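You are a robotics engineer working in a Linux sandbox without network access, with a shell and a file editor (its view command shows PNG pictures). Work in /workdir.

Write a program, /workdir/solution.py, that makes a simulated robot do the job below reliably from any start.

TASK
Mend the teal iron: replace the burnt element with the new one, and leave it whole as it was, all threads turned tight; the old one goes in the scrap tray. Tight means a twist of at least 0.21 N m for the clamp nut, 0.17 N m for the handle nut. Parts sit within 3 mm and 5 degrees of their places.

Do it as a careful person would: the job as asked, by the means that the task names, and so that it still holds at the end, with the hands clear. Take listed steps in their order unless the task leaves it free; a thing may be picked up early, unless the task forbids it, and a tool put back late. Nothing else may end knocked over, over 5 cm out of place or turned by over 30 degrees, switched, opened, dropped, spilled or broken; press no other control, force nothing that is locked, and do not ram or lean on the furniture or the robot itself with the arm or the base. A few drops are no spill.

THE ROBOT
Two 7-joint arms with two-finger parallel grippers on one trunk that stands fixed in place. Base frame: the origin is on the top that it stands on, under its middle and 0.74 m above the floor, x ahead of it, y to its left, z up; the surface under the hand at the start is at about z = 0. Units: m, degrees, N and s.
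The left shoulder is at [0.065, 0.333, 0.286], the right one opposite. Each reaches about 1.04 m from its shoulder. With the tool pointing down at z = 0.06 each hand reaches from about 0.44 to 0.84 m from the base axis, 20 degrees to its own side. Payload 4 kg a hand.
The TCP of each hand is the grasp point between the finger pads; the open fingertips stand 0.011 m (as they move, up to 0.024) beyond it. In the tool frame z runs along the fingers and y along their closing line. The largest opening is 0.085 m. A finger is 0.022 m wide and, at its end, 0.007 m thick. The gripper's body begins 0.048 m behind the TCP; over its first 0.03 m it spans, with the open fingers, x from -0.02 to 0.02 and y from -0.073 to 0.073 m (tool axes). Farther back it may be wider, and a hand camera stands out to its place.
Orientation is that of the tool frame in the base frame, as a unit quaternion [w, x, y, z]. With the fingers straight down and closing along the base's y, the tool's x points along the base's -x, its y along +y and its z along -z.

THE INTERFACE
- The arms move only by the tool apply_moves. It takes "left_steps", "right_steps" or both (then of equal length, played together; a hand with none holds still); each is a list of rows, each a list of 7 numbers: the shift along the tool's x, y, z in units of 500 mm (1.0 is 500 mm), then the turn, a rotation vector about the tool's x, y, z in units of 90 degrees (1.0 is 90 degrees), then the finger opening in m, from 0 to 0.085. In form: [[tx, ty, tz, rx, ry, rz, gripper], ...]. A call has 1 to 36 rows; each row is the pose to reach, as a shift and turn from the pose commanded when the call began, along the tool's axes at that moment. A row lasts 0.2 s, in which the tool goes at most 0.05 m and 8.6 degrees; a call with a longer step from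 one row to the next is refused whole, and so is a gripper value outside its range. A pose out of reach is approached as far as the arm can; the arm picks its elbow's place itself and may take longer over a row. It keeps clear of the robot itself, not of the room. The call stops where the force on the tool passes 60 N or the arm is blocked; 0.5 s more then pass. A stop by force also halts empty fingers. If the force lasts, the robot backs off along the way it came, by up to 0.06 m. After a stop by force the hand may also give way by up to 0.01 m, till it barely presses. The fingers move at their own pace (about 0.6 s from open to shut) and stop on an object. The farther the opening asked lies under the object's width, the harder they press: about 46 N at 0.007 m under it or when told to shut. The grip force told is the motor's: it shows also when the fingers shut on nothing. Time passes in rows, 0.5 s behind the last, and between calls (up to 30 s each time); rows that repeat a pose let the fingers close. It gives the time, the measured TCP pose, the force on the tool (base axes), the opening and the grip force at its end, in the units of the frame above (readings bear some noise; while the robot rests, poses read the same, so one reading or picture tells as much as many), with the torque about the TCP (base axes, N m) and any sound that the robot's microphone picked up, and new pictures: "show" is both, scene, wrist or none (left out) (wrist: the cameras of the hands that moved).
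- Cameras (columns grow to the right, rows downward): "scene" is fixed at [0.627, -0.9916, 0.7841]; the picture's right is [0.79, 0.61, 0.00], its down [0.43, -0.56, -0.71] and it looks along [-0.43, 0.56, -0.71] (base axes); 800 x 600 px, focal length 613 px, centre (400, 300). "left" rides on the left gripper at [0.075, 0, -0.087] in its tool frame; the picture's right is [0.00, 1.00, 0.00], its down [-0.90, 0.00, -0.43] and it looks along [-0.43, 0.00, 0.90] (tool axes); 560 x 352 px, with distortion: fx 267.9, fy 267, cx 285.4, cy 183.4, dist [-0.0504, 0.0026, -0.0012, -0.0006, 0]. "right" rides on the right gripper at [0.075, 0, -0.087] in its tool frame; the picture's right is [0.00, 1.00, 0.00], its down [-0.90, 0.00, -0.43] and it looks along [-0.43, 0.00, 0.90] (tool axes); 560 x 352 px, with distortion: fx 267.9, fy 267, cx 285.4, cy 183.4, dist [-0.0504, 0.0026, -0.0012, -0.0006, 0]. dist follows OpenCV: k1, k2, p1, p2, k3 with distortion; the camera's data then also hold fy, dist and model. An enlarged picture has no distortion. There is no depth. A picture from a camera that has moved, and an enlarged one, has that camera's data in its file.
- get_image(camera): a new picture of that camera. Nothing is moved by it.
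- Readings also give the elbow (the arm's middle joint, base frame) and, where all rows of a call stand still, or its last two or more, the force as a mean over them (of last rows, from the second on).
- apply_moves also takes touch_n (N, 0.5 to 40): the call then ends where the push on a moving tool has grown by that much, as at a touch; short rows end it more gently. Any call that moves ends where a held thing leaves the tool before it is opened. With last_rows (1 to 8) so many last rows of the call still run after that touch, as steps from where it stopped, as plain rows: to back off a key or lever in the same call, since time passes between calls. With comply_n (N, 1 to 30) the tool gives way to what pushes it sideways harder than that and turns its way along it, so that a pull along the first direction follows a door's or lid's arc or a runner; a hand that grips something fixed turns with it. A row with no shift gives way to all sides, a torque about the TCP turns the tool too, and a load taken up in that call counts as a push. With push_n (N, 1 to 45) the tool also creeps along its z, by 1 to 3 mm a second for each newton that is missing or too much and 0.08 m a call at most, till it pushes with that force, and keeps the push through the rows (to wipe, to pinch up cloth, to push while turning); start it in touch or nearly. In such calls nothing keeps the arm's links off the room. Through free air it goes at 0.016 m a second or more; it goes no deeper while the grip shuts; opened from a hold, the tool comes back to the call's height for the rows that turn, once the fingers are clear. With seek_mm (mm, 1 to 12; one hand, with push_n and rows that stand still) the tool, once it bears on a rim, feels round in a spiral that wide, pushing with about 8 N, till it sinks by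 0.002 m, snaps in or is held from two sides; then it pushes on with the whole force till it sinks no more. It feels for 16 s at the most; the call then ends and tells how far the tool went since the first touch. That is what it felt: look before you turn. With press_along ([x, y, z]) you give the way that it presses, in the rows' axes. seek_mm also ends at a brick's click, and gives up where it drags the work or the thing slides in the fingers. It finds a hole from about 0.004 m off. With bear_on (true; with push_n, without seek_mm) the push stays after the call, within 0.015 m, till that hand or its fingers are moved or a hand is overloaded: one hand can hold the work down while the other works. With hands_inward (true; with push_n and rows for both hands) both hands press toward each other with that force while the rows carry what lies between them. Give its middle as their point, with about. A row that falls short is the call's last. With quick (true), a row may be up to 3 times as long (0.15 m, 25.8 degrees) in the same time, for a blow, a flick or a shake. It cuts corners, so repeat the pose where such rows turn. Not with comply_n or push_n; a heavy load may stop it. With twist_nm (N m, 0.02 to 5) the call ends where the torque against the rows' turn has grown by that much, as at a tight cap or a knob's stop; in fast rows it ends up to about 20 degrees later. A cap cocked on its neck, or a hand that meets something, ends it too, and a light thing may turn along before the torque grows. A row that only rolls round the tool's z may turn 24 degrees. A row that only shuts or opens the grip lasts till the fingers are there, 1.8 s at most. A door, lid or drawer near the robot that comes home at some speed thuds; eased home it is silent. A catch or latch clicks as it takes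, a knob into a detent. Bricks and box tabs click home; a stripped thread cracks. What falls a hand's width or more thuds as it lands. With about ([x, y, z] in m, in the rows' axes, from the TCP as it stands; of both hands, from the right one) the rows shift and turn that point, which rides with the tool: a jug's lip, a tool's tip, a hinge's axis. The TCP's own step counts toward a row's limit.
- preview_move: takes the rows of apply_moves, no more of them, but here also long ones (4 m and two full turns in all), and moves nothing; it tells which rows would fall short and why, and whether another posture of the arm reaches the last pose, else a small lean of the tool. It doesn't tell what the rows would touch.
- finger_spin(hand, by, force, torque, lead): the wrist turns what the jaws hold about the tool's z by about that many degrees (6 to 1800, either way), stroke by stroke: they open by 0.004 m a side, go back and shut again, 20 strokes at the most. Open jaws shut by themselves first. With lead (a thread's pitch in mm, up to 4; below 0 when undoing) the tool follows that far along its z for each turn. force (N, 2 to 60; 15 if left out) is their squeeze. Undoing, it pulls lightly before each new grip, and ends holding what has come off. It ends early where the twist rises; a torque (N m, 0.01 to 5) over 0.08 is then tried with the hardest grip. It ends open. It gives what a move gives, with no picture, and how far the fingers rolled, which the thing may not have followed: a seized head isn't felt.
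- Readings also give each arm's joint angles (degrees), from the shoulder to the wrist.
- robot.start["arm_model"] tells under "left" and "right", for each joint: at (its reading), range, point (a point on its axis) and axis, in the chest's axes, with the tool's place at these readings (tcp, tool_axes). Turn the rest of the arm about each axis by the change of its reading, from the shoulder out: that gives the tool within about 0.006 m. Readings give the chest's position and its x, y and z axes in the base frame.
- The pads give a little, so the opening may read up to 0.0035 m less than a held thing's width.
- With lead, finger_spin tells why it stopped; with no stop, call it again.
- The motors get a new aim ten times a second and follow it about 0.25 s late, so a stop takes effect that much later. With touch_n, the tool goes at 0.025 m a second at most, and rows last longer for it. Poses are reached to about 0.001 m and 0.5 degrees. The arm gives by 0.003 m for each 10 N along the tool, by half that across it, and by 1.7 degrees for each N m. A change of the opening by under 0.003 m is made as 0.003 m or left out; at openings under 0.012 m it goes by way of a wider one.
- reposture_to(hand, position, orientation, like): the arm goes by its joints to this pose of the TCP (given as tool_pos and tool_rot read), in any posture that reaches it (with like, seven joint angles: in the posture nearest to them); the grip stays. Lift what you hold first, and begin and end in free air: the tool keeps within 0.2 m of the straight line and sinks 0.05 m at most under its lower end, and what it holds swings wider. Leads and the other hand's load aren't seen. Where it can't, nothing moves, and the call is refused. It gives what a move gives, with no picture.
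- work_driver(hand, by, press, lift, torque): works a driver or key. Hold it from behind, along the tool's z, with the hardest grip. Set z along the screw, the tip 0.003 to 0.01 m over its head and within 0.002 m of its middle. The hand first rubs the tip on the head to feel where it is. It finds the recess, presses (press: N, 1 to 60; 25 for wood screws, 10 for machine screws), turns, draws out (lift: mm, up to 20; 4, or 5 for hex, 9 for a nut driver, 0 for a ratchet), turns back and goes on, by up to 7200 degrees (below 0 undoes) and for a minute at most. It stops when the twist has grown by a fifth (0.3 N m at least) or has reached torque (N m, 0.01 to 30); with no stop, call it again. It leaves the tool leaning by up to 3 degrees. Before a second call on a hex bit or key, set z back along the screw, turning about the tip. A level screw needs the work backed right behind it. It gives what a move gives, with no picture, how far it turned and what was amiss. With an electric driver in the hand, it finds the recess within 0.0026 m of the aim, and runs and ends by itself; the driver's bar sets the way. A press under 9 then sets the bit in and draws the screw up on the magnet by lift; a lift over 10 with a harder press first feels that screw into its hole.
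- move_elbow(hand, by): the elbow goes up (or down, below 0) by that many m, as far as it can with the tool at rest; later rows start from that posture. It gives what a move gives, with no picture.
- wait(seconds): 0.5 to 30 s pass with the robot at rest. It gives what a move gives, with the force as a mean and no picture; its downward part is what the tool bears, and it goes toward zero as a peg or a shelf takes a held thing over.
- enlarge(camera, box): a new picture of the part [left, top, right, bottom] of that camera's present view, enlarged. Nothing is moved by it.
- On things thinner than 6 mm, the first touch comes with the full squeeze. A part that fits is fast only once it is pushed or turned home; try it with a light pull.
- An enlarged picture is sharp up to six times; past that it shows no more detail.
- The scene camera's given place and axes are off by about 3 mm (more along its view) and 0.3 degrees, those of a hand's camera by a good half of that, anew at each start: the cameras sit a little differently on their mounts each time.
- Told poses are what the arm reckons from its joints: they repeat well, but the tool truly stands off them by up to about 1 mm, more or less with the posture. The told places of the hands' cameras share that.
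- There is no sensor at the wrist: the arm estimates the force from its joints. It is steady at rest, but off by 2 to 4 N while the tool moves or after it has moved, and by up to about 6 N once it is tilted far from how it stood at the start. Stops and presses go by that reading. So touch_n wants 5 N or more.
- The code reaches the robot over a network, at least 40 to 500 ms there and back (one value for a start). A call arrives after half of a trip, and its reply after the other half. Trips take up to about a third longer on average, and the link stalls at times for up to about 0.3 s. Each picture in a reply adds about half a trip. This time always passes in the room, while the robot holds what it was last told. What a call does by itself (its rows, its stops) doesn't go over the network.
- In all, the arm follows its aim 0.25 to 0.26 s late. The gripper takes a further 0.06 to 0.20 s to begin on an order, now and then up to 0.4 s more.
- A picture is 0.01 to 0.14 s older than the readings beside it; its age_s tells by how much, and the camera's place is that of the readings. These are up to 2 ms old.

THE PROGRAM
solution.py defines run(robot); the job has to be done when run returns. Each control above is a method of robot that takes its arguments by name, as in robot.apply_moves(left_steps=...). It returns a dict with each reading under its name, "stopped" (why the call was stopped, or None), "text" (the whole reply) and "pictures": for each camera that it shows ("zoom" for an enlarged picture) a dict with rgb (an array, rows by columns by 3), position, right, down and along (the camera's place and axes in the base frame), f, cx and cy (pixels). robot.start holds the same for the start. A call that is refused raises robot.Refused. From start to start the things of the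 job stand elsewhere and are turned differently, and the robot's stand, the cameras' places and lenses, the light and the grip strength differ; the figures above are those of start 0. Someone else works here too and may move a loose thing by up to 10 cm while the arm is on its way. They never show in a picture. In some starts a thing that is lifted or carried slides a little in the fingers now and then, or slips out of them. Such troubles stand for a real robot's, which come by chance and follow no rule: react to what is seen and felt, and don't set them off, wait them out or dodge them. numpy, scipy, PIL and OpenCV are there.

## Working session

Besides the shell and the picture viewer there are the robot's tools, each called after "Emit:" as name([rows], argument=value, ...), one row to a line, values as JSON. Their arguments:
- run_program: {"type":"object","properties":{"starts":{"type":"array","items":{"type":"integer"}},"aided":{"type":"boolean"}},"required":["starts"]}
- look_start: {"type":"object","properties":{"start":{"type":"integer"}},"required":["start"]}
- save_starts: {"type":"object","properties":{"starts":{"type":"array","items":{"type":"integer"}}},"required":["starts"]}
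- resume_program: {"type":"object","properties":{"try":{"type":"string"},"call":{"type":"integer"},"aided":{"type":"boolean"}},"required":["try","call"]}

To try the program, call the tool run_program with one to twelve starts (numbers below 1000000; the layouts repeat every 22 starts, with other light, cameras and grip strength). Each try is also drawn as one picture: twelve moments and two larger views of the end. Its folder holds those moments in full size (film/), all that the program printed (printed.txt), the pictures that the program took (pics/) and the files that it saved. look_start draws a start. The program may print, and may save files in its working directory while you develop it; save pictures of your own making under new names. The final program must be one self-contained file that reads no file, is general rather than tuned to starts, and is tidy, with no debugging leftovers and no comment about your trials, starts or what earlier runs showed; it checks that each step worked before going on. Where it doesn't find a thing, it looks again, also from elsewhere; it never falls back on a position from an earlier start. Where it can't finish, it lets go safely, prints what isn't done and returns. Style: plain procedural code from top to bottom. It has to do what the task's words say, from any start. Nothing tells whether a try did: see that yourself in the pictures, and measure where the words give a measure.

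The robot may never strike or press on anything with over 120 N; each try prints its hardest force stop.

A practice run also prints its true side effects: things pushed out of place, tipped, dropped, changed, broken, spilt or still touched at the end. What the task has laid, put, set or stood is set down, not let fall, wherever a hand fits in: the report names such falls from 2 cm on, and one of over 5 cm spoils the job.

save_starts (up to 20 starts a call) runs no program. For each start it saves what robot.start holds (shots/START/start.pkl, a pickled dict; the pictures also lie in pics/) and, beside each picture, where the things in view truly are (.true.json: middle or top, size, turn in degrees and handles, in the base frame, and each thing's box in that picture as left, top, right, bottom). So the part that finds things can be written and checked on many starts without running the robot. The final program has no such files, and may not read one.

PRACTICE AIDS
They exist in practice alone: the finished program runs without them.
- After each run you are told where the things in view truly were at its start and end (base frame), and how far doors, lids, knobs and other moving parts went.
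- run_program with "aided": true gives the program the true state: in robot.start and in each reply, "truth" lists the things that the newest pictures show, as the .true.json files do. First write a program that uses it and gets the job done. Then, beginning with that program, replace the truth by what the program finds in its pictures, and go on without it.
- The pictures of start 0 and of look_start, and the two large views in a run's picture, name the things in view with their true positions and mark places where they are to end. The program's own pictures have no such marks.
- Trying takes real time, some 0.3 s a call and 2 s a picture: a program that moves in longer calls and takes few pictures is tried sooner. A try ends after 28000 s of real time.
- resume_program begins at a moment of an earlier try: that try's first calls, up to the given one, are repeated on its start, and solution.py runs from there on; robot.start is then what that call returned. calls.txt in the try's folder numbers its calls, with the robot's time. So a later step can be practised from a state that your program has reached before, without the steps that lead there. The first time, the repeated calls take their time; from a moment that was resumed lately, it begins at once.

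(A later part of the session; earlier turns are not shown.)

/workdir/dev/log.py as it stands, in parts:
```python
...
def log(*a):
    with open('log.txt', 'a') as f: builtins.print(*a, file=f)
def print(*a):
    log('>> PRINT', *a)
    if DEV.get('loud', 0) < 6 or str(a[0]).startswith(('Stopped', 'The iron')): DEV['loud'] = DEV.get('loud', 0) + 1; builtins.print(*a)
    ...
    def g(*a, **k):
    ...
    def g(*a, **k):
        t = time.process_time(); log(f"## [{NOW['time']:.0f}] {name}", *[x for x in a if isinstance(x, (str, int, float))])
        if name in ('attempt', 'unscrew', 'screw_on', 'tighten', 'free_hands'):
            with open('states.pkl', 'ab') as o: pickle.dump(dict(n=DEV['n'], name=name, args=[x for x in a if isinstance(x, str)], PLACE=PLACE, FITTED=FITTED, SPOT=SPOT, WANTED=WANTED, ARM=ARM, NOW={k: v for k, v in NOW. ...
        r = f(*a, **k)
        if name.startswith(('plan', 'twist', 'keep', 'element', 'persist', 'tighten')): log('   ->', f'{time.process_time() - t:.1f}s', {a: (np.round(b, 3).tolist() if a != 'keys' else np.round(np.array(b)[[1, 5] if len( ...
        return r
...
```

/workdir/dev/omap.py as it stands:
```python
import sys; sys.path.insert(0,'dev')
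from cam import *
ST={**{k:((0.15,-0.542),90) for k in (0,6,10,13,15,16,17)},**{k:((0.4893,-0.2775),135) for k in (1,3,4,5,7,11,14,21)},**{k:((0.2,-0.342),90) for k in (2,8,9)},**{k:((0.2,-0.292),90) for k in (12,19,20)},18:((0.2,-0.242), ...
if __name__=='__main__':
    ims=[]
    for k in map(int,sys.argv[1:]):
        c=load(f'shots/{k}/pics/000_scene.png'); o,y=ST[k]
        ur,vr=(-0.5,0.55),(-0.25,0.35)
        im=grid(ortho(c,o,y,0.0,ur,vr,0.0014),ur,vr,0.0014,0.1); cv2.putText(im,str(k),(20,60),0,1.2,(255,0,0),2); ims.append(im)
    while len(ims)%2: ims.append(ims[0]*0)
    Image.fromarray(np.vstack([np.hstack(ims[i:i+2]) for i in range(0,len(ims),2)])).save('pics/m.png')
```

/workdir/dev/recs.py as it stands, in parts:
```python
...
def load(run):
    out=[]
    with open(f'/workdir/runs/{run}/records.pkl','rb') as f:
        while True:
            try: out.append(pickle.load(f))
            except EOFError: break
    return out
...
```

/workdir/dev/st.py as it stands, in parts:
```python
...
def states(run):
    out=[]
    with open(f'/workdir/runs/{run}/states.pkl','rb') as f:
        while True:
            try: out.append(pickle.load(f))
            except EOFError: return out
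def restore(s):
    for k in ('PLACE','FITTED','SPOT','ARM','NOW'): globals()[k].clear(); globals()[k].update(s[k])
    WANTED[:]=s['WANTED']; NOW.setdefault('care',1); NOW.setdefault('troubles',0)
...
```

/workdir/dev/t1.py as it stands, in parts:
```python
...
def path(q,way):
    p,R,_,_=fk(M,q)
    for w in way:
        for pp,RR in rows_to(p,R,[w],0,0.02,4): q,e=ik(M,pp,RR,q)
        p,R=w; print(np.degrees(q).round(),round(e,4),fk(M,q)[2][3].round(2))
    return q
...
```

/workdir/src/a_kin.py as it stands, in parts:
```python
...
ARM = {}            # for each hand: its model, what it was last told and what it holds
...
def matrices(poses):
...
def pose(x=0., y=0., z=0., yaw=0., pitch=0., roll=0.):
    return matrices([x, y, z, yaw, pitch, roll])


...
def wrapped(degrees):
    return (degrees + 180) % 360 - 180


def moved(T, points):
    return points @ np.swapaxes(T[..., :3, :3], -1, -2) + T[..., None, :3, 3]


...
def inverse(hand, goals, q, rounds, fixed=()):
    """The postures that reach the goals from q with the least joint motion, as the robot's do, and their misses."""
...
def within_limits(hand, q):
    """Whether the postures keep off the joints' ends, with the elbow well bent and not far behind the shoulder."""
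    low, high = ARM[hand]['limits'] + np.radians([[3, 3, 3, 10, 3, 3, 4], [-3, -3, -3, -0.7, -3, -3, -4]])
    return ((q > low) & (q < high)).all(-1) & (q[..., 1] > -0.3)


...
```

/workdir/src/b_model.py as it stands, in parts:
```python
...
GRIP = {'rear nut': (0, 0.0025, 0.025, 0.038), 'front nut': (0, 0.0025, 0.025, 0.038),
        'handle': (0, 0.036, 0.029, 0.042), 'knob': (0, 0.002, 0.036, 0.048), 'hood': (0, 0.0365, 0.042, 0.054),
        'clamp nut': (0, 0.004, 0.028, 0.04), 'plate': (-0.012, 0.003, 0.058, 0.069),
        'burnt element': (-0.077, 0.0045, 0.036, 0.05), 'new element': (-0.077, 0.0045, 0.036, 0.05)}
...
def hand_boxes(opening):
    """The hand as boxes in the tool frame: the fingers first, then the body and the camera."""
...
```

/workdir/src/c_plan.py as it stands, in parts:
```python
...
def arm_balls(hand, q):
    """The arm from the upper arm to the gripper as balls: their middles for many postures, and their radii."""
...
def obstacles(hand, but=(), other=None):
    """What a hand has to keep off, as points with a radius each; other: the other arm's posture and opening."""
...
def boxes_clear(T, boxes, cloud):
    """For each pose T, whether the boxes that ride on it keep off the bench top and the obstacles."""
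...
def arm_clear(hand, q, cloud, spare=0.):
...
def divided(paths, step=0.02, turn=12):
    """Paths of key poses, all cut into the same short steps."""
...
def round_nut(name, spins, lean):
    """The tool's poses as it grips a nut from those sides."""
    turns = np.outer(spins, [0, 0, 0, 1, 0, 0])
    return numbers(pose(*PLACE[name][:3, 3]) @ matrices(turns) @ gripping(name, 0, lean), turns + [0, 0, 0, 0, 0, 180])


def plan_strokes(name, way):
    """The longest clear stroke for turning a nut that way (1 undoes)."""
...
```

```bash
cd /workdir; n=$(grep -n "tighten clamp" runs/037_start46/log.txt | head -1 | cut -d: -f1); sed -n "$((n-22)),$((n+60))p" runs/037_start46/log.txt | cut -c1-250
```

```text
493 [1240] l repos0 {'like': [78.0, 61.0, 1.0, 30.0, -1.0, 88.0, -107.0]} p[0.1988, -0.339, 0.1697] a[29.4, -0.2, 179.9] F[-0.9, 0.0, 1.5] T0.24 w0.0696 q[79, 61, 2, 30, -2, 88, -107]  
494 [1242] l apply1  p[0.1988, -0.339, 0.1697] a[29.4, -0.2, 179.9] F[-0.8, 0.0, 1.5] T0.24 w0.0408 q[79, 61, 2, 30, -2, 88, -107]  
@@ sighted sole #64 0s True scores [0.6] [ 0.1997 -0.3398  0.     89.6198  0.      0.    ] moved 1.1 err [-0.2 -0.8 -0. ] yaw 0.6 tilt 0
## [1242] approach clamp nut
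496 [1245] l repos0 {'like': [82.0, 33.0, 0.0, 88.0, 0.0, 59.0, -111.0]} p[0.1298, -0.163, 0.1704] a[29.5, -0.1, 179.6] F[0.2, -0.5, 0.7] T0.38 w0.0408 q[83, 32, 2, 88, -1, 59, -111]  
497 [1246] l apply1  p[0.1298, -0.1627, 0.1701] a[29.5, -0.1, 179.7] F[0.2, -0.6, 0.7] T0.39 w0.0408 q[83, 32, 2, 88, -1, 59, -111]  
@@ sighted clamp nut #65 0s True scores [0.68] [ 0.1299 -0.1624  0.     89.3925  0.      0.    ] moved 0.3 err [-0.1 -0.4 -0.5] yaw 0.0 tilt 0
499 [1247] l apply1  p[0.1298, -0.1627, 0.1701] a[29.5, -0.1, 179.7] F[0.2, -0.6, 0.7] T0.39 w0.0408 q[83, 32, 2, 88, -1, 59, -111]  
500 [1254] l apply8 {'touch_n': 6} p[0.1296, -0.1623, 0.028] a[29.5, -0.1, 179.7] F[-0.3, 0.3, 0.4] T0.25 w0.0408 q[83, 45, 2, 96, -2, 39, -110]  
501 [1255] l apply1  p[0.1299, -0.1625, 0.0294] a[29.5, -0.2, 180.2] F[-0.5, 1.6, 2.1] T0.18 w0.0275 q[83, 45, 2, 95, -2, 40, -110]  
## [1255] lift clamp nut
502 [1262] l apply8 {'touch_n': 10} p[0.1299, -0.1622, 0.1741] a[29.5, -0.3, 180.1] F[0.0, -0.7, -0.4] T0.01 w0.0275 q[82, 32, 0, 88, 0, 60, -112]  
503 [1265] l apply8  p[0.2001, -0.3386, 0.1736] a[29.7, -0.1, 180.1] F[-0.4, 1.1, 1.8] T0.36 w0.0275 q[78, 62, 2, 29, -1, 90, -107]  
@@ check_hold clamp nut #65 0s False scores [] [ 0.2001 -0.3385  0.1457 89.6563 -0.1405 -0.0806] moved 239.1 err [-0.9 -0.5  1.2] yaw 0.0 tilt 0
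## [1265] slide_on clamp nut left
504 [1267] l apply8  p[0.199, -0.3401, 0.1057] a[29.7, -0.2, 179.7] F[-0.4, -0.1, 0.9] T0.34 w0.0275 q[79, 63, 2, 38, -1, 78, -107]  
505 [1268] l apply2  p[0.1998, -0.3399, 0.1061] a[29.3, 0.3, 180.1] F[-1.0, -0.6, 0.9] T0.36 w0.0275 q[78, 63, 2, 38, -2, 79, -107]  
506 [1269] l apply2  p[0.1997, -0.3396, 0.106] a[29.8, -0.2, 179.8] F[-0.7, -0.5, 0.1] T0.25 w0.0275 q[79, 63, 2, 38, -2, 79, -107]  
507 [1270] l apply2  p[0.1997, -0.3396, 0.1058] a[29.8, 0.3, 180.1] F[-0.7, -0.9, 0.7] T0.25 w0.0275 q[78, 63, 2, 38, -2, 79, -107]  
508 [1274] l apply16 {'touch_n': 6} p[0.1994, -0.3397, 0.067] a[29.8, 0.3, 180.2] F[1.3, -0.4, 1.9] T0.3 w0.0275 q[78, 65, 2, 41, -2, 74, -107] row 16 (left hand): TOUCH 
509 [1275] l apply1  p[0.1994, -0.3396, 0.0669] a[29.8, 0.3, 180.2] F[0.4, 0.9, 1.6] T0.22 w0.0403 q[78, 65, 2, 41, -2, 74, -107]  
510 [1277] l apply7  p[0.1996, -0.3395, 0.1695] a[29.8, 0.3, 180.2] F[0.3, -1.6, 1.2] T0.19 w0.0403 q[78, 62, 2, 30, -2, 89, -107]  
## [1277] tighten clamp nut
## [1277] come_to_nut clamp nut -1
511 [1281] l repos0 {'like': [78.0, 62.0, 0.0, 30.0, -0.0, 89.0, -48.0]} p[0.1995, -0.3398, 0.1695] a[-30.4, 0.2, 179.9] F[0.7, -0.8, 1.8] T0.37 w0.0403 q[77, 62, -3, 30, 2, 89, -48]  
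512 [1282] l apply1  p[0.1995, -0.3398, 0.1697] a[-30.3, 0.2, 179.9] F[0.9, -0.8, 1.9] T0.37 w0.0403 q[77, 62, -3, 30, 2, 89, -48]  
@@ sighted clamp nut #66 0s True scores [0.66] [ 0.1992 -0.34    0.0375 89.6563  0.      0.    ] moved 0.6 err [-0.8 -0.  -0. ] yaw 0.0 tilt 0
514 [1283] l apply1  p[0.1995, -0.3398, 0.1697] a[-30.3, 0.2, 179.9] F[0.9, -0.8, 2.0] T0.38 w0.0403 q[77, 62, -3, 30, 2, 89, -48]  
515 [1288] l apply6 {'touch_n': 6} p[0.1994, -0.3404, 0.0646] a[-30.3, 0.2, 179.9] F[0.2, -1.7, 2.2] T0.24 w0.0403 q[78, 66, 0, 40, 0, 74, -48]  
516 [1289] l apply1  p[0.1997, -0.3401, 0.065] a[-30.4, 0.2, 179.9] F[0.6, -0.3, 2.6] T0.2 w0.0275 q[78, 66, 0, 40, 0, 74, -48]  
517 [1292] l apply7 {'twist_nm': 0.3} p[0.1997, -0.34, 0.0647] a[-130.5, 0.0, 180.0] F[-0.7, 0.4, 5.0] T0.34 w0.0272 q[69, 69, -34, 40, 33, 77, 40]  
518 [1295] l apply10  p[0.1988, -0.3396, 0.0646] a[-30.3, -0.0, 179.9] F[-0.6, 0.8, 2.4] T0.26 w0.028 q[89, 67, 37, 42, -35, 78, -34]  
519 [1296] l apply1  p[0.1992, -0.3407, 0.0643] a[-30.3, -0.0, 179.9] F[-0.8, -0.6, 2.3] T0.19 w0.0397 q[89, 68, 37, 42, -35, 78, -34]  
520 [1298] l apply7  p[0.1988, -0.34, 0.1704] a[-30.3, -0.1, 179.8] F[0.2, 0.1, 1.4] T0.15 w0.0397 q[87, 63, 37, 31, -32, 91, -38]  
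## [1298] come_to_nut clamp nut -1
521 [1301] l repos0 {'like': [78.0, 62.0, 0.0, 30.0, -0.0, 89.0, -48.0]} p[0.1995, -0.3405, 0.1692] a[-30.3, 0.1, 180.2] F[0.6, 0.2, 2.4] T0.12 w0.0397 q[78, 62, 0, 29, 0, 89, -48]  
522 [1302] l apply1  p[0.1994, -0.3405, 0.1696] a[-30.3, 0.1, 180.2] F[0.6, 0.2, 2.5] T0.13 w0.0397 q[78, 62, 0, 29, 0, 89, -48]  
@@ sighted clamp nut #67 0s True scores [0.66] [ 0.1991 -0.3401  0.0372 89.6563  0.      0.    ] moved 0.1 err [-0.9 -0.1 -0.3] yaw 0.0 tilt 0
524 [1303] l apply1  p[0.1994, -0.3404, 0.1694] a[-30.3, 0.1, 180.2] F[0.6, 0.2, 2.4] T0.12 w0.0397 q[78, 62, 0, 29, 0, 89, -48]  
525 [1308] l apply6 {'touch_n': 6} p[0.1992, -0.3398, 0.0643] a[-30.3, 0.1, 180.3] F[-0.4, -1.0, 1.7] T0.29 w0.0397 q[78, 66, 0, 40, 0, 74, -48]  
526 [1309] l apply1  p[0.1992, -0.3399, 0.0647] a[-30.3, 0.1, 180.3] F[-0.5, -0.6, 2.2] T0.3 w0.028 q[78, 66, 0, 40, 0, 74, -48]  
527 [1311] l apply6 {'twist_nm': 0.3} p[0.1994, -0.3397, 0.0644] a[-110.6, 0.1, 180.2] F[-0.6, 0.5, 4.6] T0.23 w0.028 q[70, 68, -28, 40, 26, 76, 22]  
528 [1314] l apply9  p[0.1989, -0.3398, 0.0641] a[-30.5, 0.1, 179.9] F[0.3, 0.8, 2.2] T0.26 w0.0272 q[88, 67, 33, 42, -31, 77, -36]  
529 [1315] l apply1  p[0.1989, -0.3398, 0.064] a[-30.6, 0.1, 179.9] F[0.3, -0.2, 2.2] T0.24 w0.0403 q[88, 67, 33, 42, -31, 77, -36]  
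530 [1317] l apply7  p[0.199, -0.3399, 0.1694] a[-30.6, 0.2, 179.9] F[-0.6, 0.1, -0.3] T0.25 w0.0403 q[85, 63, 32, 30, -28, 91, -39]  
## [1317] come_to_nut clamp nut -1
531 [1320] l repos0 {'like': [78.0, 62.0, 0.0, 30.0, -0.0, 89.0, -48.0]} p[0.1993, -0.3403, 0.1694] a[-30.1, 0.1, 180.1] F[-0.1, 1.3, 1.1] T0.21 w0.0403 q[78, 62, 1, 29, -1, 90, -48]  
532 [1320] l apply1  p[0.1992, -0.3401, 0.1692] a[-30.1, 0.2, 180.2] F[-0.1, 1.3, 1.1] T0.21 w0.0403 q[78, 62, 1, 29, -1, 90, -48]  
@@ sighted clamp nut #68 0s True scores [0.66] [ 0.1991 -0.3404  0.0369 89.6563  0.      0.    ] moved 0.3 err [ 0.1 -0.4  0.4] yaw 0.0 tilt 0
534 [1322] l apply1  p[0.1992, -0.3402, 0.1693] a[-30.1, 0.1, 180.1] F[-0.1, 1.3, 1.0] T0.21 w0.0403 q[78, 62, 1, 29, -1, 90, -48]  
535 [1326] l apply6 {'touch_n': 6} p[0.1993, -0.3403, 0.0643] a[-30.1, 0.2, 180.2] F[-0.3, 0.2, 2.1] T0.27 w0.0403 q[78, 66, 1, 40, -1, 75, -48]  
536 [1328] l apply1  p[0.1993, -0.3402, 0.0637] a[-30.2, -0.1, 179.8] F[0.5, -1.0, 1.3] T0.25 w0.0272 q[78, 65, 1, 41, -1, 73, -48]  
537 [1330] l apply6 {'twist_nm': 0.3} p[0.1994, -0.3406, 0.0635] a[-110.5, 0.0, 180.2] F[-1.5, 0.8, 2.3] T0.28 w0.0272 q[70, 68, -28, 40, 27, 76, 22]  
538 [1334] l apply9  p[0.1992, -0.3406, 0.0651] a[-30.3, -0.1, 179.8] F[0.9, 0.7, 1.4] T0.33 w0.0275 q[88, 67, 33, 42, -31, 77, -36]  
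539 [1335] l apply1  p[0.1993, -0.3406, 0.065] a[-30.3, -0.1, 179.8] F[0.8, 0.8, 1.3] T0.31 w0.0403 q[88, 67, 33, 42, -31, 77, -36]  
540 [1337] l apply7  p[0.199, -0.3408, 0.1708] a[-30.1, -0.1, 179.8] F[-0.7, -0.7, 1.3] T0.14 w0.0403 q[86, 63, 33, 30, -29, 91, -39]  
## [1337] come_to_nut clamp nut -1
541 [1340] l repos0 {'like': [78.0, 62.0, -0.0, 29.0, -0.0, 89.0, -48.0]} p[0.1986, -0.3408, 0.1707] a[-30.3, 0.0, 180.0] F[0.0, 1.6, 0.9] T0.18 w0.0403 q[78, 62, 0, 29, 0, 89, -48]  
542 [1341] l apply1  p[0.1986, -0.3408, 0.1706] a[-30.3, 0.0, 180.0] F[-0.1, 1.6, 0.9] T0.19 w0.0403 q[78, 62, 0, 29, 0, 89, -48]  
@@ sighted clamp nut #69 0s True scores [0.65] [ 0.1989 -0.3408  0.0366 89.6563  0.      0.    ] moved 0.5 err [-0.1  0.2  0.1] yaw 0.0 tilt 0
544 [1342] l apply1  p[0.1986, -0.3408, 0.1706] a[-30.3, 0.0, 180.0] F[-0.1, 1.6, 1.0] T0.19 w0.0403 q[78, 62, 0, 29, 0, 89, -48]  
545 [1347] l apply6 {'touch_n': 6} p[0.1988, -0.3408, 0.0645] a[-30.3, 0.0, 180.0] F[0.4, -0.1, 2.1] T0.28 w0.0403 q[78, 66, 0, 40, 0, 74, -48]  
546 [1348] l apply1  p[0.1989, -0.3406, 0.0648] a[-30.3, 0.0, 180.0] F[0.5, 0.7, 2.4] T0.25 w0.0275 q[78, 66, 0, 40, 0, 74, -48]  
547 [1350] l apply6 {'twist_nm': 0.3} p[0.1992, -0.3405, 0.0645] a[-110.7, 0.1, 180.1] F[1.0, 0.1, 5.8] T0.29 w0.0275 q[71, 68, -28, 40, 26, 76, 22]  
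548 [1354] l apply9  p[0.1984, -0.3404, 0.0642] a[-30.2, -0.2, 180.1] F[0.0, 0.5, 0.5] T0.11 w0.028 q[88, 67, 33, 42, -31, 77, -36]  
549 [1355] l apply1  p[0.1985, -0.3405, 0.0642] a[-30.3, 0.2, 179.8] F[0.5, -1.4, 0.9] T0.1 w0.0397 q[88, 67, 33, 42, -31, 77, -36]  
550 [1357] l apply7  p[0.1987, -0.341, 0.1702] a[-30.3, 0.1, 179.9] F[0.7, -0.9, 0.7] T0.19 w0.0397 q[86, 63, 33, 30, -29, 91, -40]  
## [1357] come_to_nut clamp nut -1
551 [1360] l repos0 {'like': [78.0, 62.0, 0.0, 29.0, -0.0, 89.0, -48.0]} p[0.1992, -0.3408, 0.1702] a[-30.3, 0.1, 179.9] F[-1.1, 0.4, -0.2] T0.21 w0.0397 q[78, 62, 0, 29, 0, 89, -48]  
552 [1360] l apply1  p[0.1991, -0.3407, 0.17] a[-30.3, 0.1, 179.9] F[-1.2, 0.4, -0.2] T0.21 w0.0397 q[78, 62, 0, 29, -1, 89, -48]  
@@ sighted clamp nut #70 0s True scores [0.63] [ 0.1988 -0.3411  0.0363 89.6563  0.      0.    ] moved 0.3 err [-0.2 -0.1 -0.2] yaw 0.0 tilt 0
554 [1362] l apply1  p[0.1991, -0.3407, 0.17] a[-30.3, 0.1, 179.9] F[-1.1, 0.4, -0.3] T0.21 w0.0397 q[78, 62, 0, 29, -1, 89, -48]  
555 [1366] l apply6 {'touch_n': 6} p[0.1989, -0.341, 0.0643] a[-30.3, 0.1, 179.9] F[1.0, 1.6, 2.7] T0.32 w0.0397 q[78, 66, 0, 40, 0, 74, -48]  
556 [1367] l apply1  p[0.199, -0.3409, 0.0642] a[-30.3, 0.1, 180.0] F[1.2, 1.9, 2.9] T0.33 w0.028 q[78, 66, 0, 40, 0, 74, -48]  
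557 [1369] l apply6 {'twist_nm': 0.3} p[0.1992, -0.3408, 0.0639] a[-110.6, 0.2, 180.1] F[1.8, 1.0, 5.5] T0.47 w0.028 q[71, 68, -28, 40, 26, 76, 22]  
558 [1373] l apply9  p[0.1989, -0.3411, 0.0638] a[-30.2, -0.1, 180.0] F[-0.9, 1.4, 1.3] T0.22 w0.0272 q[88, 67, 33, 42, -31, 77, -36]  
559 [1374] l apply1  p[0.199, -0.3411, 0.0641] a[-30.2, -0.1, 180.0] F[-1.2, -0.3, 1.1] T0.19 w0.0403 q[88, 67, 33, 42, -31, 77, -36]  
560 [1376] l apply7  p[0.1983, -0.3412, 0.1701] a[-30.1, -0.1, 180.0] F[-0.4, -0.1, 0.3] T0.15 w0.0403 q[86, 63, 33, 30, -29, 91, -40]  
## [1376] come_to_nut clamp nut -1
561 [1378] l repos0 {'like': [78.0, 62.0, -0.0, 29.0, -0.0, 89.0, -48.0]} p[0.1983, -0.341, 0.1699] a[-30.1, 0.2, 179.9] F[0.3, -0.6, -0.1] T0.15 w0.0403 q[78, 62, 0, 29, -1, 89, -48]  
562 [1379] l apply1  p[0.1982, -0.341, 0.1699] a[-30.1, 0.2, 179.9] F[0.3, -0.5, -0.1] T0.15 w0.0403 q[78, 62, 0, 29, -1, 89, -48]  
@@ sighted clamp nut #71 0s True scores [0.65] [ 0.1989 -0.3413  0.036  89.6563  0.      0.    ] moved 0.3 err [-0.1 -0.3 -0.5] yaw 0.0 tilt 0
564 [1380] l apply1  p[0.1982, -0.341, 0.1698] a[-30.1, 0.2, 179.9] F[0.4, -0.5, -0.2] T0.15 w0.0403 q[78, 62, 0, 29, -1, 89, -48]  
```

```bash
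cd /workdir/dev; pkill -f offline.py; sed -n 113,128p ../runs/037_start28/log.txt | cut -c1-220; cat > /tmp/t.py <<'EOF'
exec(open('/workdir/dev/st.py').read())
def why(name,st,q):
    hand=st['hand']; path=round_nut(name,np.r_[st['spins'],st['spins'][-2::-1]],st['lean']); T=matrices(divided(path[None])[0]); cloud=obstacles(hand,[name])
    q=np.radians(q)[None]; tr=[]
    for U in T: q,m=inverse(hand,U[None],q,2); tr.append(q[0])
    tr=np.array(tr); print(st['hand'],st['lean'],st['spins'][[0,-1]],'limits',within_limits(hand,tr).all(),'boxes',boxes_clear(T,hand_boxes(GRIP[name][3]),cloud).astype(int),'arm',[int(arm_clear(hand,x[None],cloud)) for x in tr]); print(np.degrees(tr[[0,len(tr)//2,-1]]).round())
for run,fn,name,way,q in (('037_start46','tighten','clamp nut',-1,[88,67,33,42,-31,77,-36]),):
    s=[s for s in states(run) if s['name']==fn and s['args']==[name]][0]; restore(s)
    st=plan_strokes(name,way); why(name,st,q)
    mid,sz=arm_balls(st['hand'],np.radians([q])); P,R=obstacles(st['hand'],[name]); g=np.linalg.norm(mid[0][:,None]-P,axis=2)-R-sz[:,None]; i,j=np.unravel_index(g.argmin(),g.shape); print(g.min(),i,mid[0][i],P[j],R[j], np.degrees(ARM['right']['rest']))
EOF
python /tmp/t.py
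```

```text
## [394] come_to_nut front nut 1
112 [411] r repos0 {'like': [-92.0, -11.0, -25.0, 136.0, -6.0, 55.0, -159.0]} p[0.1485, -0.4841, 0.2066] a[130.3, 0.2, 179.8] F[0.7, -0.2, -0.1] T-0.09 w0.0374 q[-91, -11, -24, 136, -6, 55, -159]  
113 [412] r apply1  p[0.1485, -0.4841, 0.2066] a[130.3, 0.2, 179.8] F[0.6, -0.1, -0.1] T-0.09 w0.0374 q[-91, -11, -24, 136, -6, 55, -159]  
@@ sighted front nut #25 0s True scores [0.7] [ 0.1485 -0.4841  0.12   90.0343  0.      0.    ] moved 0.1 err [-1.5  0.9  0. ] yaw 0.0 tilt 0
115 [414] r apply1  p[0.1485, -0.4841, 0.2066] a[130.3, 0.2, 179.8] F[0.6, -0.2, -0.1] T-0.09 w0.0374 q[-91, -11, -24, 136, -6, 55, -159]  
116 [418] r apply4 {'touch_n': 6} p[0.1489, -0.484, 0.1466] a[130.5, 0.2, 179.8] F[-0.1, -0.4, 0.2] T0.1 w0.0374 q[-89, -1, -28, 144, -1, 37, -167]  
117 [419] r apply1  p[0.1492, -0.4835, 0.1467] a[129.9, 0.1, 179.7] F[0.7, 1.3, -0.3] T0.08 w0.0246 q[-89, -1, -28, 144, -1, 37, -167]  
118 [423] r apply6  p[0.1492, -0.4843, 0.1472] a[-89.6, -0.1, 180.1] F[2.6, -1.2, -0.8] T-0.04 w0.0246 q[-80, -1, -19, 144, -1, 37, -28]  
119 [427] r apply9  p[0.1488, -0.4834, 0.1471] a[129.9, -0.1, 179.7] F[2.4, 1.4, 0.0] T-0.03 w0.025 q[-105, -1, -42, 143, -1, 38, -166]  
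120 [431] r apply6  p[0.1489, -0.4841, 0.1475] a[-89.9, 0.2, 179.9] F[0.2, 0.5, 0.2] T-0.14 w0.025 q[-94, -1, -32, 143, -1, 38, -28]  
121 [436] r apply9  p[0.149, -0.483, 0.1476] a[129.9, 0.0, 179.7] F[1.6, 2.3, 0.4] T-0.08 w0.025 q[-157, -17, -77, 143, -25, 44, -131]  
122 [437] r apply1  p[0.1488, -0.4845, 0.1471] a[129.9, -0.2, 180.2] F[0.3, -0.4, -0.5] T-0.08 w0.0374 q[-157, -17, -77, 143, -25, 44, -131]  
123 [439] r apply5  p[0.1491, -0.4841, 0.2072] a[129.9, -0.0, 180.3] F[0.6, -0.2, -0.3] T-0.06 w0.0374 q[-140, -24, -54, 135, -22, 62, -130]  
## [439] come_to_nut front nut 1
124 [443] r repos0 {'like': [-92.0, -11.0, -25.0, 136.0, -6.0, 55.0, -159.0]} p[0.1479, -0.4837, 0.2076] a[129.8, 0.3, 179.9] F[1.4, -1.2, 0.8] T-0.1 w0.0374 q[-92, -12, -24, 136, -6, 55, -159]  
125 [444] r apply1  p[0.148, -0.4838, 0.2077] a[129.8, 0.3, 179.9] F[1.4, -1.2, 0.8] T-0.1 w0.0374 q[-92, -12, -24, 136, -6, 55, -159]  
left 0 [ -30.38 -130.38] limits True boxes [1 1 1 1 1 1 1 1 1 1 1 1 1 1 1 1 1 1 1 1 1 1 1 1 1] arm [0, 0, 0, 0, 0, 0, 1, 1, 1, 1, 1, 1, 1, 1, 1, 1, 1, 1, 1, 0, 0, 0, 0, 0, 0]
[[ 88.  67.  33.  42. -31.  77. -36.]
 [ 83.  65.  16.  41. -15.  75.  58.]
 [ 88.  67.  33.  42. -31.  77. -36.]]
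-0.010882204947361578 4 [ 0.078 -0.01   0.427] [ 0.025 -0.011  0.426] 0.015 [-80.   0.   0.  55.   0. 100.   0.]
```

```bash
cd /workdir; cat > /tmp/t.py <<'EOF'
import re,glob,numpy as np,collections
pat=re.compile(r"^(\d+) \[(\d+)\] (\w) (\w+?)(\d+) (\{.*?\})? ?p\[(.*?)\] a\[(.*?)\].* w([\d.]+) q\[(.*?)\]")
res=collections.defaultdict(list)
for f in sorted(glob.glob('runs/03[3-7]_*/log.txt')):
    L=[]
    for l in open(f):
        m=pat.match(l)
        L.append(m and dict(t=int(m[2]),h=m[3],n=int(m[5]),o=m[6] or '',p=np.array(eval('['+m[7]+']')),a=np.array(eval('['+m[8]+']')),w=float(m[9]),q=np.array(eval('['+m[10]+']')),k=m[4],stop='row' in l))
    for a,b,c in zip(L,L[1:],L[2:]):
        if a and b and c and b['k']==c['k']=='apply' and c['n']==b['n']+3 and b['w']<0.03 and not b['stop'] and not c['o']:
            d=abs((b['a'][0]-a['a'][0]+180)%360-180)
            if d>30 and np.linalg.norm(b['p']-a['p'])<0.02:
                kind='lean' if abs(a['a'][1])>2 else 'twist' if b['o'] else 'free'
                res[f[5:-8],kind,b['h'],round(a['p'][2]*10),int(round(d,-1)),b['n']].append((b['q'][2]-a['q'][2],c['q'][2]-b['q'][2],b['t']-a['t'],c['t']-b['t'],a['q'][3],a['q'][6],b['q'][6]))
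seen=set()
for k,v in res.items():
    v=np.array(v); 
    if len(v)>4 and (k[1:],round(v[0,4],-1)) not in seen: seen.add((k[1:],round(v[0,4],-1))); print(k,len(v),'fwd %.0f back %.0f drift %.1f'%(v[:,0].mean(),v[:,1].mean(),(v[:,0]+v[:,1]).mean()),'t %.1f %.1f'%(v[:,2].mean(),v[:,3].mean()),v[0,4:])
EOF
python /tmp/t.py
```

```text
('033_start23', 'free', 'r', 1, 140, 6) 17 fwd -105 back 105 drift 0.5 t 2.2 4.0 [  97 -159  -82]
('033_start23', 'free', 'r', 2, 140, 6) 19 fwd -105 back 105 drift 0.0 t 2.2 4.1 [  97 -159  -81]
('033_start23', 'free', 'r', 1, 120, 6) 22 fwd -79 back 80 drift 1.7 t 2.0 3.6 [109 -94 -25]
('033_start24', 'lean', 'r', 1, 140, 18) 5 fwd -17 back 23 drift 6.0 t 4.2 6.0 [144 -48  44]
('033_start24', 'lean', 'r', 2, 140, 18) 13 fwd -14 back 19 drift 5.2 t 4.3 5.8 [144 -48  45]
('033_start24', 'free', 'l', 1, 140, 6) 9 fwd 99 back -100 drift -1.3 t 2.7 4.0 [ 54  22 -80]
('033_start24', 'free', 'l', 2, 140, 6) 9 fwd 100 back -100 drift 0.0 t 2.8 4.1 [ 54  18 -81]
('033_start24', 'free', 'l', 1, 80, 4) 32 fwd 52 back -53 drift -0.1 t 1.8 3.4 [ 41  42 -19]
('033_start28', 'free', 'r', 1, 140, 6) 18 fwd -40 back 25 drift -14.6 t 3.1 4.9 [ 130 -160  -74]
('033_start28', 'free', 'r', 2, 140, 6) 18 fwd -51 back 23 drift -27.6 t 2.9 4.9 [ 129 -161  -75]
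('033_start28', 'free', 'r', 1, 120, 6) 22 fwd -53 back 55 drift 1.9 t 2.3 4.4 [ 144 -124  -46]
('033_start28', 'lean', 'r', 1, 100, 13) 21 fwd 18 back -18 drift 0.3 t 4.0 5.3 [141  23 -31]
('033_start30', 'lean', 'r', 2, 120, 16) 7 fwd 6 back -6 drift -0.3 t 4.0 5.3 [144 -19  60]
('033_start30', 'free', 'l', 1, 100, 5) 26 fwd 65 back -66 drift -0.7 t 2.2 3.7 [ 41  52 -31]
('033_start34', 'free', 'l', 1, 140, 6) 9 fwd 103 back -103 drift -0.1 t 2.4 4.0 [ 68 168  80]
('033_start34', 'free', 'l', 2, 140, 6) 9 fwd 104 back -104 drift 0.0 t 2.4 3.9 [ 68 168  80]
('033_start34', 'free', 'l', 1, 80, 4) 32 fwd 55 back -55 drift -0.0 t 1.7 3.3 [ 58  21 -30]
('033_start40', 'free', 'l', 1, 120, 6) 22 fwd 82 back -82 drift -0.2 t 2.2 4.0 [ 73  60 -12]
('036_start45', 'twist', 'r', 1, 120, 8) 18 fwd 33 back -33 drift -0.1 t 2.3 3.8 [ 108   -9 -100]
('036_start45', 'twist', 'r', 2, 140, 10) 14 fwd 53 back -55 drift -1.9 t 2.6 4.6 [108 108  -3]
('036_start45', 'twist', 'r', 1, 140, 10) 16 fwd 52 back -51 drift 0.1 t 2.6 4.2 [108  96  -7]
('037_start18', 'twist', 'l', 1, 120, 8) 44 fwd -46 back 86 drift 39.7 t 2.9 4.1 [ 73 -46  46]
('037_start24', 'free', 'l', 1, 140, 6) 9 fwd 99 back -100 drift -1.3 t 2.4 4.0 [ 55  23 -79]
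('037_start24', 'free', 'l', 2, 140, 6) 9 fwd 100 back -101 drift -0.1 t 2.6 4.1 [ 55  18 -80]
('037_start24', 'twist', 'l', 1, 80, 6) 41 fwd -27 back 61 drift 33.3 t 2.1 3.7 [ 41 -49  21]
('037_start46', 'twist', 'l', 1, 100, 7) 40 fwd -37 back 72 drift 34.5 t 2.4 3.6 [ 40 -48  40]
```

```bash
cd /workdir; grep -n "hood" runs/037_start44/log.txt | head -40 | cut -c1-260; n=$(grep -n "PRINT" runs/037_start44/log.txt | head -1 | cut -d: -f1); sed -n "$((n-6)),$((n+6))p" runs/037_start44/log.txt | cut -c1-250
```

```text
370:## [824] bring hood bench
371:## [824] plan_route hood bench
373:## [824] attempt hood
374:## [824] approach hood
377:@@ sighted hood #49 0s True scores [0.61] [ 0.1497 -0.5396  0.016  89.0853  0.      0.    ] moved 2.1 err [-2.3  0.4 -0. ] yaw 0.1 tilt 0 sole err [-1.2  1.4 -0. ] yaw 0.1 tilt 0
381:## [837] lift hood
384:@@ check_hold hood #50 1s False scores [0.67, 0.68, 0.68, 0.68, 0.69] [-0.0226 -0.8091  0.1582 59.4749 -0.1564  0.0427] moved 359.4 err [-0.6  1.3  0.2] yaw -0.5 tilt 0
386:## [849] lay_down hood right
391:@@ sighted hood #51 0s True scores [0.5] [-0.0249 -0.8111  0.     56.8221  0.      0.    ] moved 5.6 err [ -1.7   8.3 -10. ] yaw -0.2 tilt 12
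741:## [1646] bring hood iron
742:## [1646] plan_route hood iron
744:## [1646] attempt hood
748:## [1650] approach hood
751:@@ sighted hood #81 0s True scores [0.5] [-0.0258 -0.8134  0.     56.8884  0.      0.    ] moved 2.5 err [ -2.6   6.  -10. ] yaw -0.1 tilt 12
761:@@ locate hood #84 6s None scores [0.72, 0.77, 0.6, 0.64, 0.7, 0.77, 0.4, 0.42, 0.62, 0.67, 0.62, 0.67] [-0.0249 -0.8133  0.     57.0471  0.      0.    ] moved 1.0 err [ -1.7   7.1 -10. ] yaw 0.0 tilt 12
762:## [1667] plan_route hood iron
764:## [1667] attempt hood
768:## [1678] approach hood
771:@@ sighted hood #86 0s True scores [0.49] [-0.0259 -0.8144  0.     56.8484  0.      0.    ] moved 1.5 err [ -2.7   5.9 -10. ] yaw -0.2 tilt 12
780:@@ locate hood #89 7s None scores [0.73, 0.77, 0.61, 0.64, 0.7, 0.77, 0.4, 0.37, 0.62, 0.69, 0.62, 0.67] [-0.0244 -0.8141  0.     56.9788  0.      0.    ] moved 1.6 err [ -1.3   7.3 -10. ] yaw -0.0 tilt 12
781:## [1694] plan_route hood iron
783:## [1694] attempt hood
787:## [1705] approach hood
790:@@ sighted hood #91 0s True scores [0.51] [-0.0256 -0.8156  0.     56.8874  0.      0.    ] moved 1.9 err [ -2.5   5.8 -10. ] yaw -0.1 tilt 12
799:@@ locate hood #94 6s None scores [0.71, 0.76, 0.62, 0.63, 0.73, 0.76, 0.69, 0.76, 0.63, 0.69, 0.62, 0.69] [-0.0244 -0.8147  0.     57.0874  0.      0.    ] moved 1.6 err [ -1.3   6.7 -10. ] yaw 0.1 tilt 12
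800:## [1720] plan_route hood iron
802:## [1720] attempt hood
806:## [1731] approach hood
809:@@ sighted hood #96 0s True scores [0.5] [-0.0256 -0.816   0.     56.8834  0.      0.    ] moved 1.8 err [ -2.4   5.3 -10. ] yaw -0.1 tilt 12
818:@@ locate hood #99 6s None scores [0.73, 0.77, 0.61, 0.64, 0.7, 0.77, 0.72, 0.77, 0.63, 0.67, 0.63, 0.7] [-0.0245 -0.8156  0.     56.7628  0.      0.    ] moved 1.2 err [ -1.3   5.7 -10. ] yaw -1.2 tilt 12
819:## [1746] plan_route hood iron
821:## [1746] attempt hood
825:## [1757] approach hood
828:@@ sighted hood #101 0s True scores [0.5] [-0.0254 -0.8161  0.     56.9178  0.      0.    ] moved 1.0 err [ -2.2   5.3 -10. ] yaw -1.1 tilt 12
837:@@ locate hood #104 6s None scores [0.73, 0.78, 0.61, 0.64, 0.73, 0.77, 0.48, 0.78, 0.63, 0.69, 0.63, 0.69] [-0.0245 -0.8146  0.     57.1871  0.      0.    ] moved 1.7 err [ -1.3   6.8 -10. ] yaw -0.8 tilt 12
838:## [1772] plan_route hood iron
840:## [1772] attempt hood
844:## [1783] approach hood
847:@@ sighted hood #106 0s True scores [0.49] [-0.0255 -0.816   0.     57.092   0.      0.    ] moved 1.8 err [ -2.4   5.3 -10. ] yaw -0.9 tilt 12
856:@@ locate hood #109 6s None scores [0.72, 0.77, 0.62, 0.64, 0.69, 0.78, 0.72, 0.77, 0.63, 0.69, 0.62, 0.67] [-0.0248 -0.8152  0.     57.2492  0.      0.    ] moved 1.1 err [ -1.6   7.2 -10. ] yaw -0.8 tilt 12
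632 [1653] r repos0 {'like': [-100.0, 32.0, -0.0, 90.0, 0.0, 58.0, -23.0]} p[-0.0254, -0.8112, 0.17] a[-123.0, -0.0, 180.3] F[0.4, 1.0, -1.9] T-0.05 w0.0542 q[-99, 32, 2, 90, -2, 58, -21]  
633 [1654] r apply1  p[-0.0248, -0.8109, 0.1702] a[-122.9, -0.0, 180.3] F[0.3, 0.9, -1.9] T-0.05 w0.0542 q[-99, 32, 2, 90, -2, 58, -21]  
@@ sighted hood #81 0s True scores [0.5] [-0.0258 -0.8134  0.     56.8884  0.      0.    ] moved 2.5 err [ -2.6   6.  -10. ] yaw -0.1 tilt 12
635 [1655] r apply1  p[-0.0262, -0.813, 0.1702] a[-122.9, -0.0, 180.3] F[-0.4, 2.0, -0.9] T-0.06 w0.0542 q[-99, 32, 2, 90, -2, 58, -21]  
636 [1660] r apply6 {'touch_n': 6} p[-0.0258, -0.8127, 0.0698] a[-122.9, -0.0, 180.3] F[-1.2, 3.1, 0.6] T0.06 w0.0542 q[-99, 40, 3, 96, -3, 44, -20] row 6 (right hand): TOUCH 
637 [1661] r apply1 {'touch_n': 6} p[-0.0252, -0.8133, 0.0698] a[-122.9, -0.2, 180.3] F[-1.3, 2.9, 1.2] T-0.02 w0.0542 q[-99, 40, 3, 96, -3, 44, -20] row 1 (right hand): TOUCH 
>> PRINT the right hand met something on its way down
## [1661] free_hands
638 [1662] l apply1  p[0.4245, 0.1955, 0.6062] a[-19.8, -25.1, 179.9] F[1.7, -1.5, 2.1] T0.0 w0.0119 q[25, 0, 5, 55, 0, 100, 0]  
639 [1664] r apply7  p[-0.0254, -0.813, 0.1694] a[-122.9, -0.1, 180.2] F[-2.0, 1.3, -0.9] T-0.07 w0.0542 q[-98, 32, 4, 90, -3, 58, -20]  
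640 [1665] r repos0 {'like': [-100.0, 25.0, 0.0, 79.0, 4.0, 66.0, -22.0]} p[-0.0484, -0.8529, 0.2872] a[-120.1, -10.4, 180.2] F[-1.3, 1.9, -0.3] T-0.03 w0.0542 q[-98, 25, 2, 79, 2, 66, -20]  
641 [1667] r apply1  p[-0.0485, -0.853, 0.2871] a[-120.1, -10.4, 180.2] F[-1.5, 1.9, -0.2] T-0.02 w0.0851 q[-98, 25, 3, 79, 2, 66, -20]  
@@ locate hood #84 6s None scores [0.72, 0.77, 0.6, 0.64, 0.7, 0.77, 0.4, 0.42, 0.62, 0.67, 0.62, 0.67] [-0.0249 -0.8133  0.     57.0471  0.      0.    ] moved 1.0 err [ -1.7   7.1 -10. ] yaw 0.0 tilt 12
```

View /workdir/runs/037_start44/film.png

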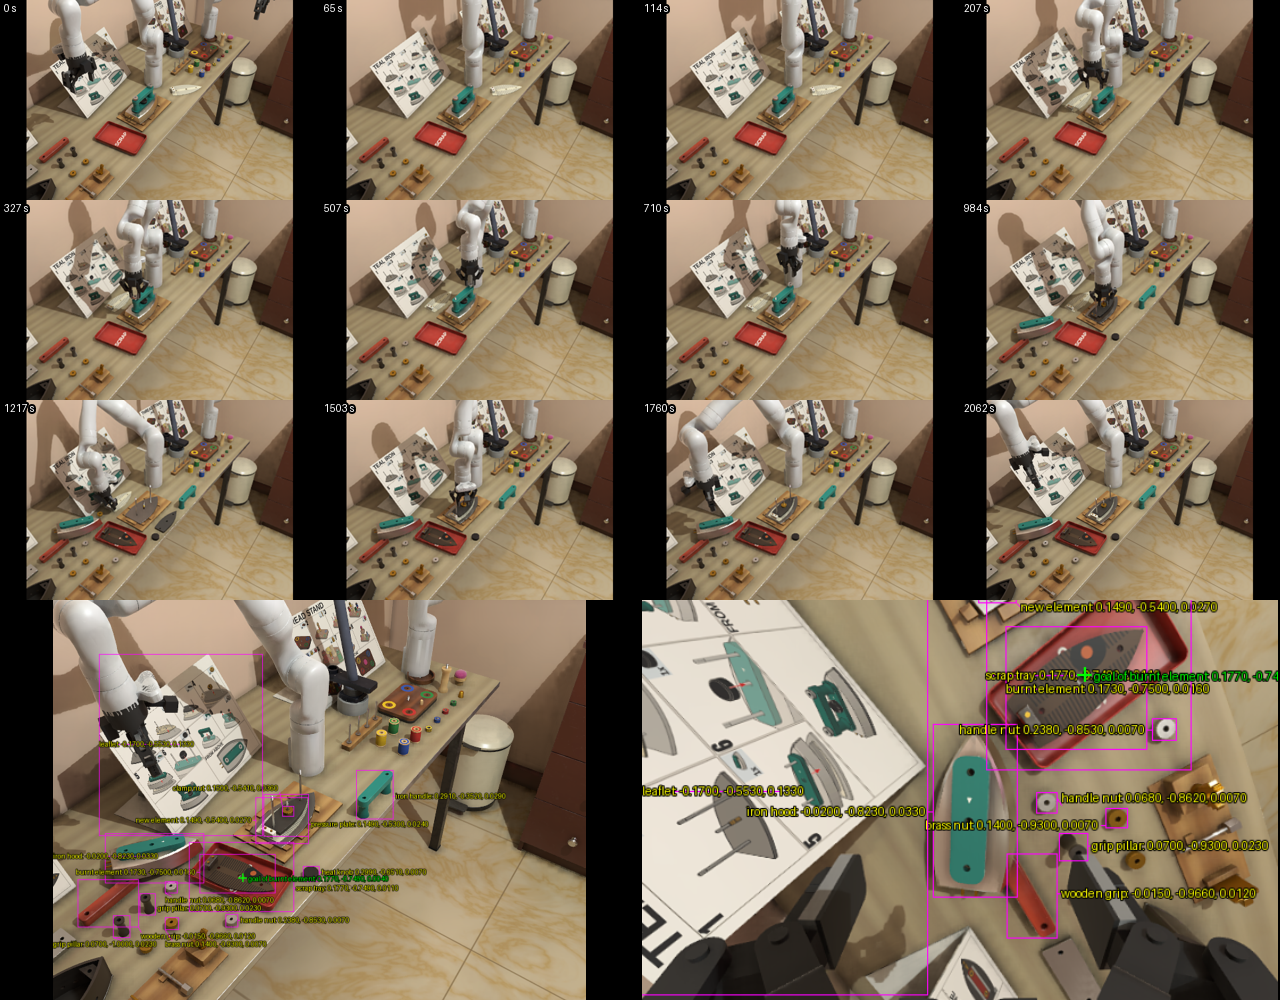

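```bash
cd /workdir; sed -n 385,390p runs/037_start44/log.txt | cut -c1-230; cd dev; cat > /tmp/t.py <<'EOF'
exec(open('/workdir/dev/st.py').read())
from omap import ST
import glob,collections
seen=collections.defaultdict(list)
for d in glob.glob('/workdir/shots/*'):
    k=int(d.split('/')[-1])%22; J=np.linalg.inv(pose(*ST[k][0],0,ST[k][1]))
    for f in glob.glob(d+'/pics/*.true.json'):
        for t in json.load(open(f))['things']:
            c=t.get('centre',t.get('top')); p=moved(J,np.array([c]))[0]
            if abs(p[0])>0.3 and abs(p[0])<0.62 and t['name'] not in('new element','scrap tray'): seen[t['name'],round(p[0],2),round(p[1],2)].append((p[2],wrapped(t['yaw']-ST[k][1]),*t.get('size',[0,0,0])))
for k,v in sorted(seen.items(),key=lambda kv:kv[0][1]): print(k[0],k[1],k[2],len(v),np.array(v[0]).round(3))
EOF
python /tmp/t.py
```

```text
334 [849] r apply1  p[-0.0221, -0.8096, 0.2168] a[-120.5, 0.2, 180.0] F[0.2, 1.8, -1.5] T-0.08 w0.042 q[-103, 29, -6, 86, 3, 66, -23]  
## [849] lay_down hood right
335 [855] r apply8 {'touch_n': 6} p[-0.0216, -0.8105, 0.0802] a[-120.3, -0.3, 180.2] F[0.3, 0.4, -2.5] T0.0 w0.042 q[-103, 39, -4, 96, 4, 44, -24] row 8 (right hand): TOUCH 
336 [856] r apply1 {'touch_n': 6} p[-0.0219, -0.8097, 0.0797] a[-120.3, -0.3, 180.1] F[0.6, 1.1, -0.9] T-0.07 w0.042 q[-102, 39, -4, 96, 4, 44, -24] row 1 (right hand): TOUCH 
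337 [857] r apply1  p[-0.0218, -0.8103, 0.0797] a[-120.3, -0.3, 180.1] F[0.8, 0.9, 0.2] T-0.13 w0.0542 q[-102, 39, -4, 96, 4, 44, -24]  
338 [859] r apply6  p[-0.0219, -0.8098, 0.1703] a[-120.3, -0.2, 180.1] F[-0.2, 0.7, -1.0] T-0.11 w0.0542 q[-102, 31, -4, 90, 2, 58, -22]  
draught damper -0.56 -0.09 3 [0.029 0.    0.018 0.036 0.05 ]
hinge pin -0.48 -0.09 27 [0.012 0.    0.018 0.016 0.085]
grip pillar -0.46 0.08 21 [   0.023 -180.       0.022    0.022    0.045]
brass nut -0.46 0.01 12 [   0.007 -180.       0.025    0.025    0.014]
wooden grip -0.42 0.16 30 [0.012 0.    0.146 0.028 0.024]
cockerel latch -0.4 -0.09 60 [0.037 0.    0.04  0.017 0.063]
grip pillar -0.39 0.08 57 [   0.023 -180.       0.022    0.022    0.045]
brass nut -0.39 0.01 54 [   0.007 -180.       0.025    0.025    0.014]
reel pin 0.36 0.04 9 [   0.044 -180.       0.016    0.016    0.076]
reel pin 0.36 0.05 33 [   0.044 -180.       0.016    0.016    0.076]
reel pin 0.41 0.04 3 [   0.044 -180.       0.016    0.016    0.076]
reel pin 0.41 0.05 9 [   0.044 -180.       0.016    0.016    0.076]
blue reel 0.42 -0.1 105 [   0.021 -180.       0.032    0.032    0.042]
yellow reel 0.42 -0.03 6 [   0.021 -180.       0.032    0.032    0.042]
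yellow reel 0.42 -0.02 27 [   0.021 -180.       0.032    0.032    0.042]
reel pin 0.46 0.05 6 [   0.044 -180.       0.016    0.016    0.076]
red reel 0.5 -0.1 45 [   0.021 -180.       0.032    0.032    0.042]
green reel 0.5 -0.02 3 [   0.021 -180.       0.032    0.032    0.042]
yellow bobbin 0.57 -0.11 24 [   0.006 -180.       0.021    0.021    0.012]
```

```bash
cd /workdir/dev; cat recs.py see.py | head -60
```

```text
import pickle, numpy as np, cv2
def load(run):
    out=[]
    with open(f'/workdir/runs/{run}/records.pkl','rb') as f:
        while True:
            try: out.append(pickle.load(f))
            except EOFError: break
    return out
def img(r): return cv2.imdecode(np.frombuffer(r['png'],np.uint8),1)
def sheet(ims, cols, out='/workdir/pics/m.png', w=None):
    h,ww=ims[0].shape[:2]
    if w: h,ww=int(h*w/ww),w
    ims=[cv2.resize(i,(ww,h),interpolation=cv2.INTER_AREA) for i in ims]
    while len(ims)%cols: ims.append(ims[0]*0)
    cv2.imwrite(out,np.vstack([np.hstack(ims[k:k+cols]) for k in range(0,len(ims),cols)]))
import sys,time,glob,pickle,json
sys.path.insert(0,'/workdir/dev')
from recs import *
for f in ('a_kin','b_model','c_plan','d_move','e_see'): exec(compile(open(f'/workdir/src/{f}.py').read(),f,'exec'))
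src=open('/workdir/dev/truth.py').read(); exec(src[:src.index('def ask_truth')])
np.set_printoptions(precision=2,suppress=True,linewidth=200)
RUNS=sorted(p.split('/')[-2] for p in glob.glob('/workdir/runs/03[2-9]*/records.pkl'))
def hand_prisms(w):
    return [(slab(a[0],b[0],(b[1]-a[1])/2,v=(a[1]+b[1])/2)[::10],a[2],b[2]) for a,b in hand_boxes(w)[:7]]
def view_of(r,fix=None):
    PLACE.clear(); PLACE.update(r['place']); FITTED.clear(); FITTED.update(r['fitted']); NOW['truth']=r['truth']
    v=dict(r['view'],rgb=img(r)[...,::-1].copy())
    c=v['camera']
    if fix is not None and c in fix: v['pose']=r['tools'][c]@fix[c]@np.linalg.inv(r['tools'][c])@v['pose']
    v['screens']=[(n,T,LOOKS[n][0],0.0008) for n,T in PLACE.items() if n in SEAT or n=='sole']+[(h,r['tools'][h],hand_prisms(r['widths'][h]),0.0005) for h in HANDS]
    return v
def overlay(v,name,T,k=1,col=(0,0,255),im=None):
    if im is None: im=cv2.resize(v['rgb'][...,::-1],None,fx=k,fy=k,interpolation=cv2.INTER_CUBIC)
    f=edges_in(v,name,T)
    if len(f):
        for p in pixels(v,moved(T,f[:,:3])): cv2.circle(im,tuple(np.round(((p+.5)*k-.5)*8).astype(int).tolist()),6,col,-1,cv2.LINE_AA,3)
    return im
exec(open('/workdir/src/f_job.py').read())
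MOUNTS=pickle.load(open('/tmp/mounts.pkl','rb'))
def fix_of(run): return {h:MOUNTS[run,h][0] for h in HANDS if (run,h) in MOUNTS}
def start_view(k,cam='scene'):
    d=json.load(open(f'/workdir/shots/{k}/pics/000_{cam}.json')); rgb=cv2.imread(f'/workdir/shots/{k}/pics/000_{cam}.png')[...,::-1].copy()
    if 'dist' in d: rgb=cv2.undistort(rgb,np.array([[d['f'],0,d['cx']],[0,d['f'],d['cy']],[0,0,1]]),np.array(d['dist']))
    NOW['truth']=[t for c in ('scene','left','right') for t in json.load(open(f'/workdir/shots/{k}/pics/000_{c}.true.json'))['things']]
    PLACE.clear(); FITTED.clear()
    return dict(camera=cam,pose=camera_pose(d),f=d['f'],centre=np.array([d['cx'],d['cy']]),size=np.array(rgb.shape[1::-1]),rgb=rgb,screens=[])
```

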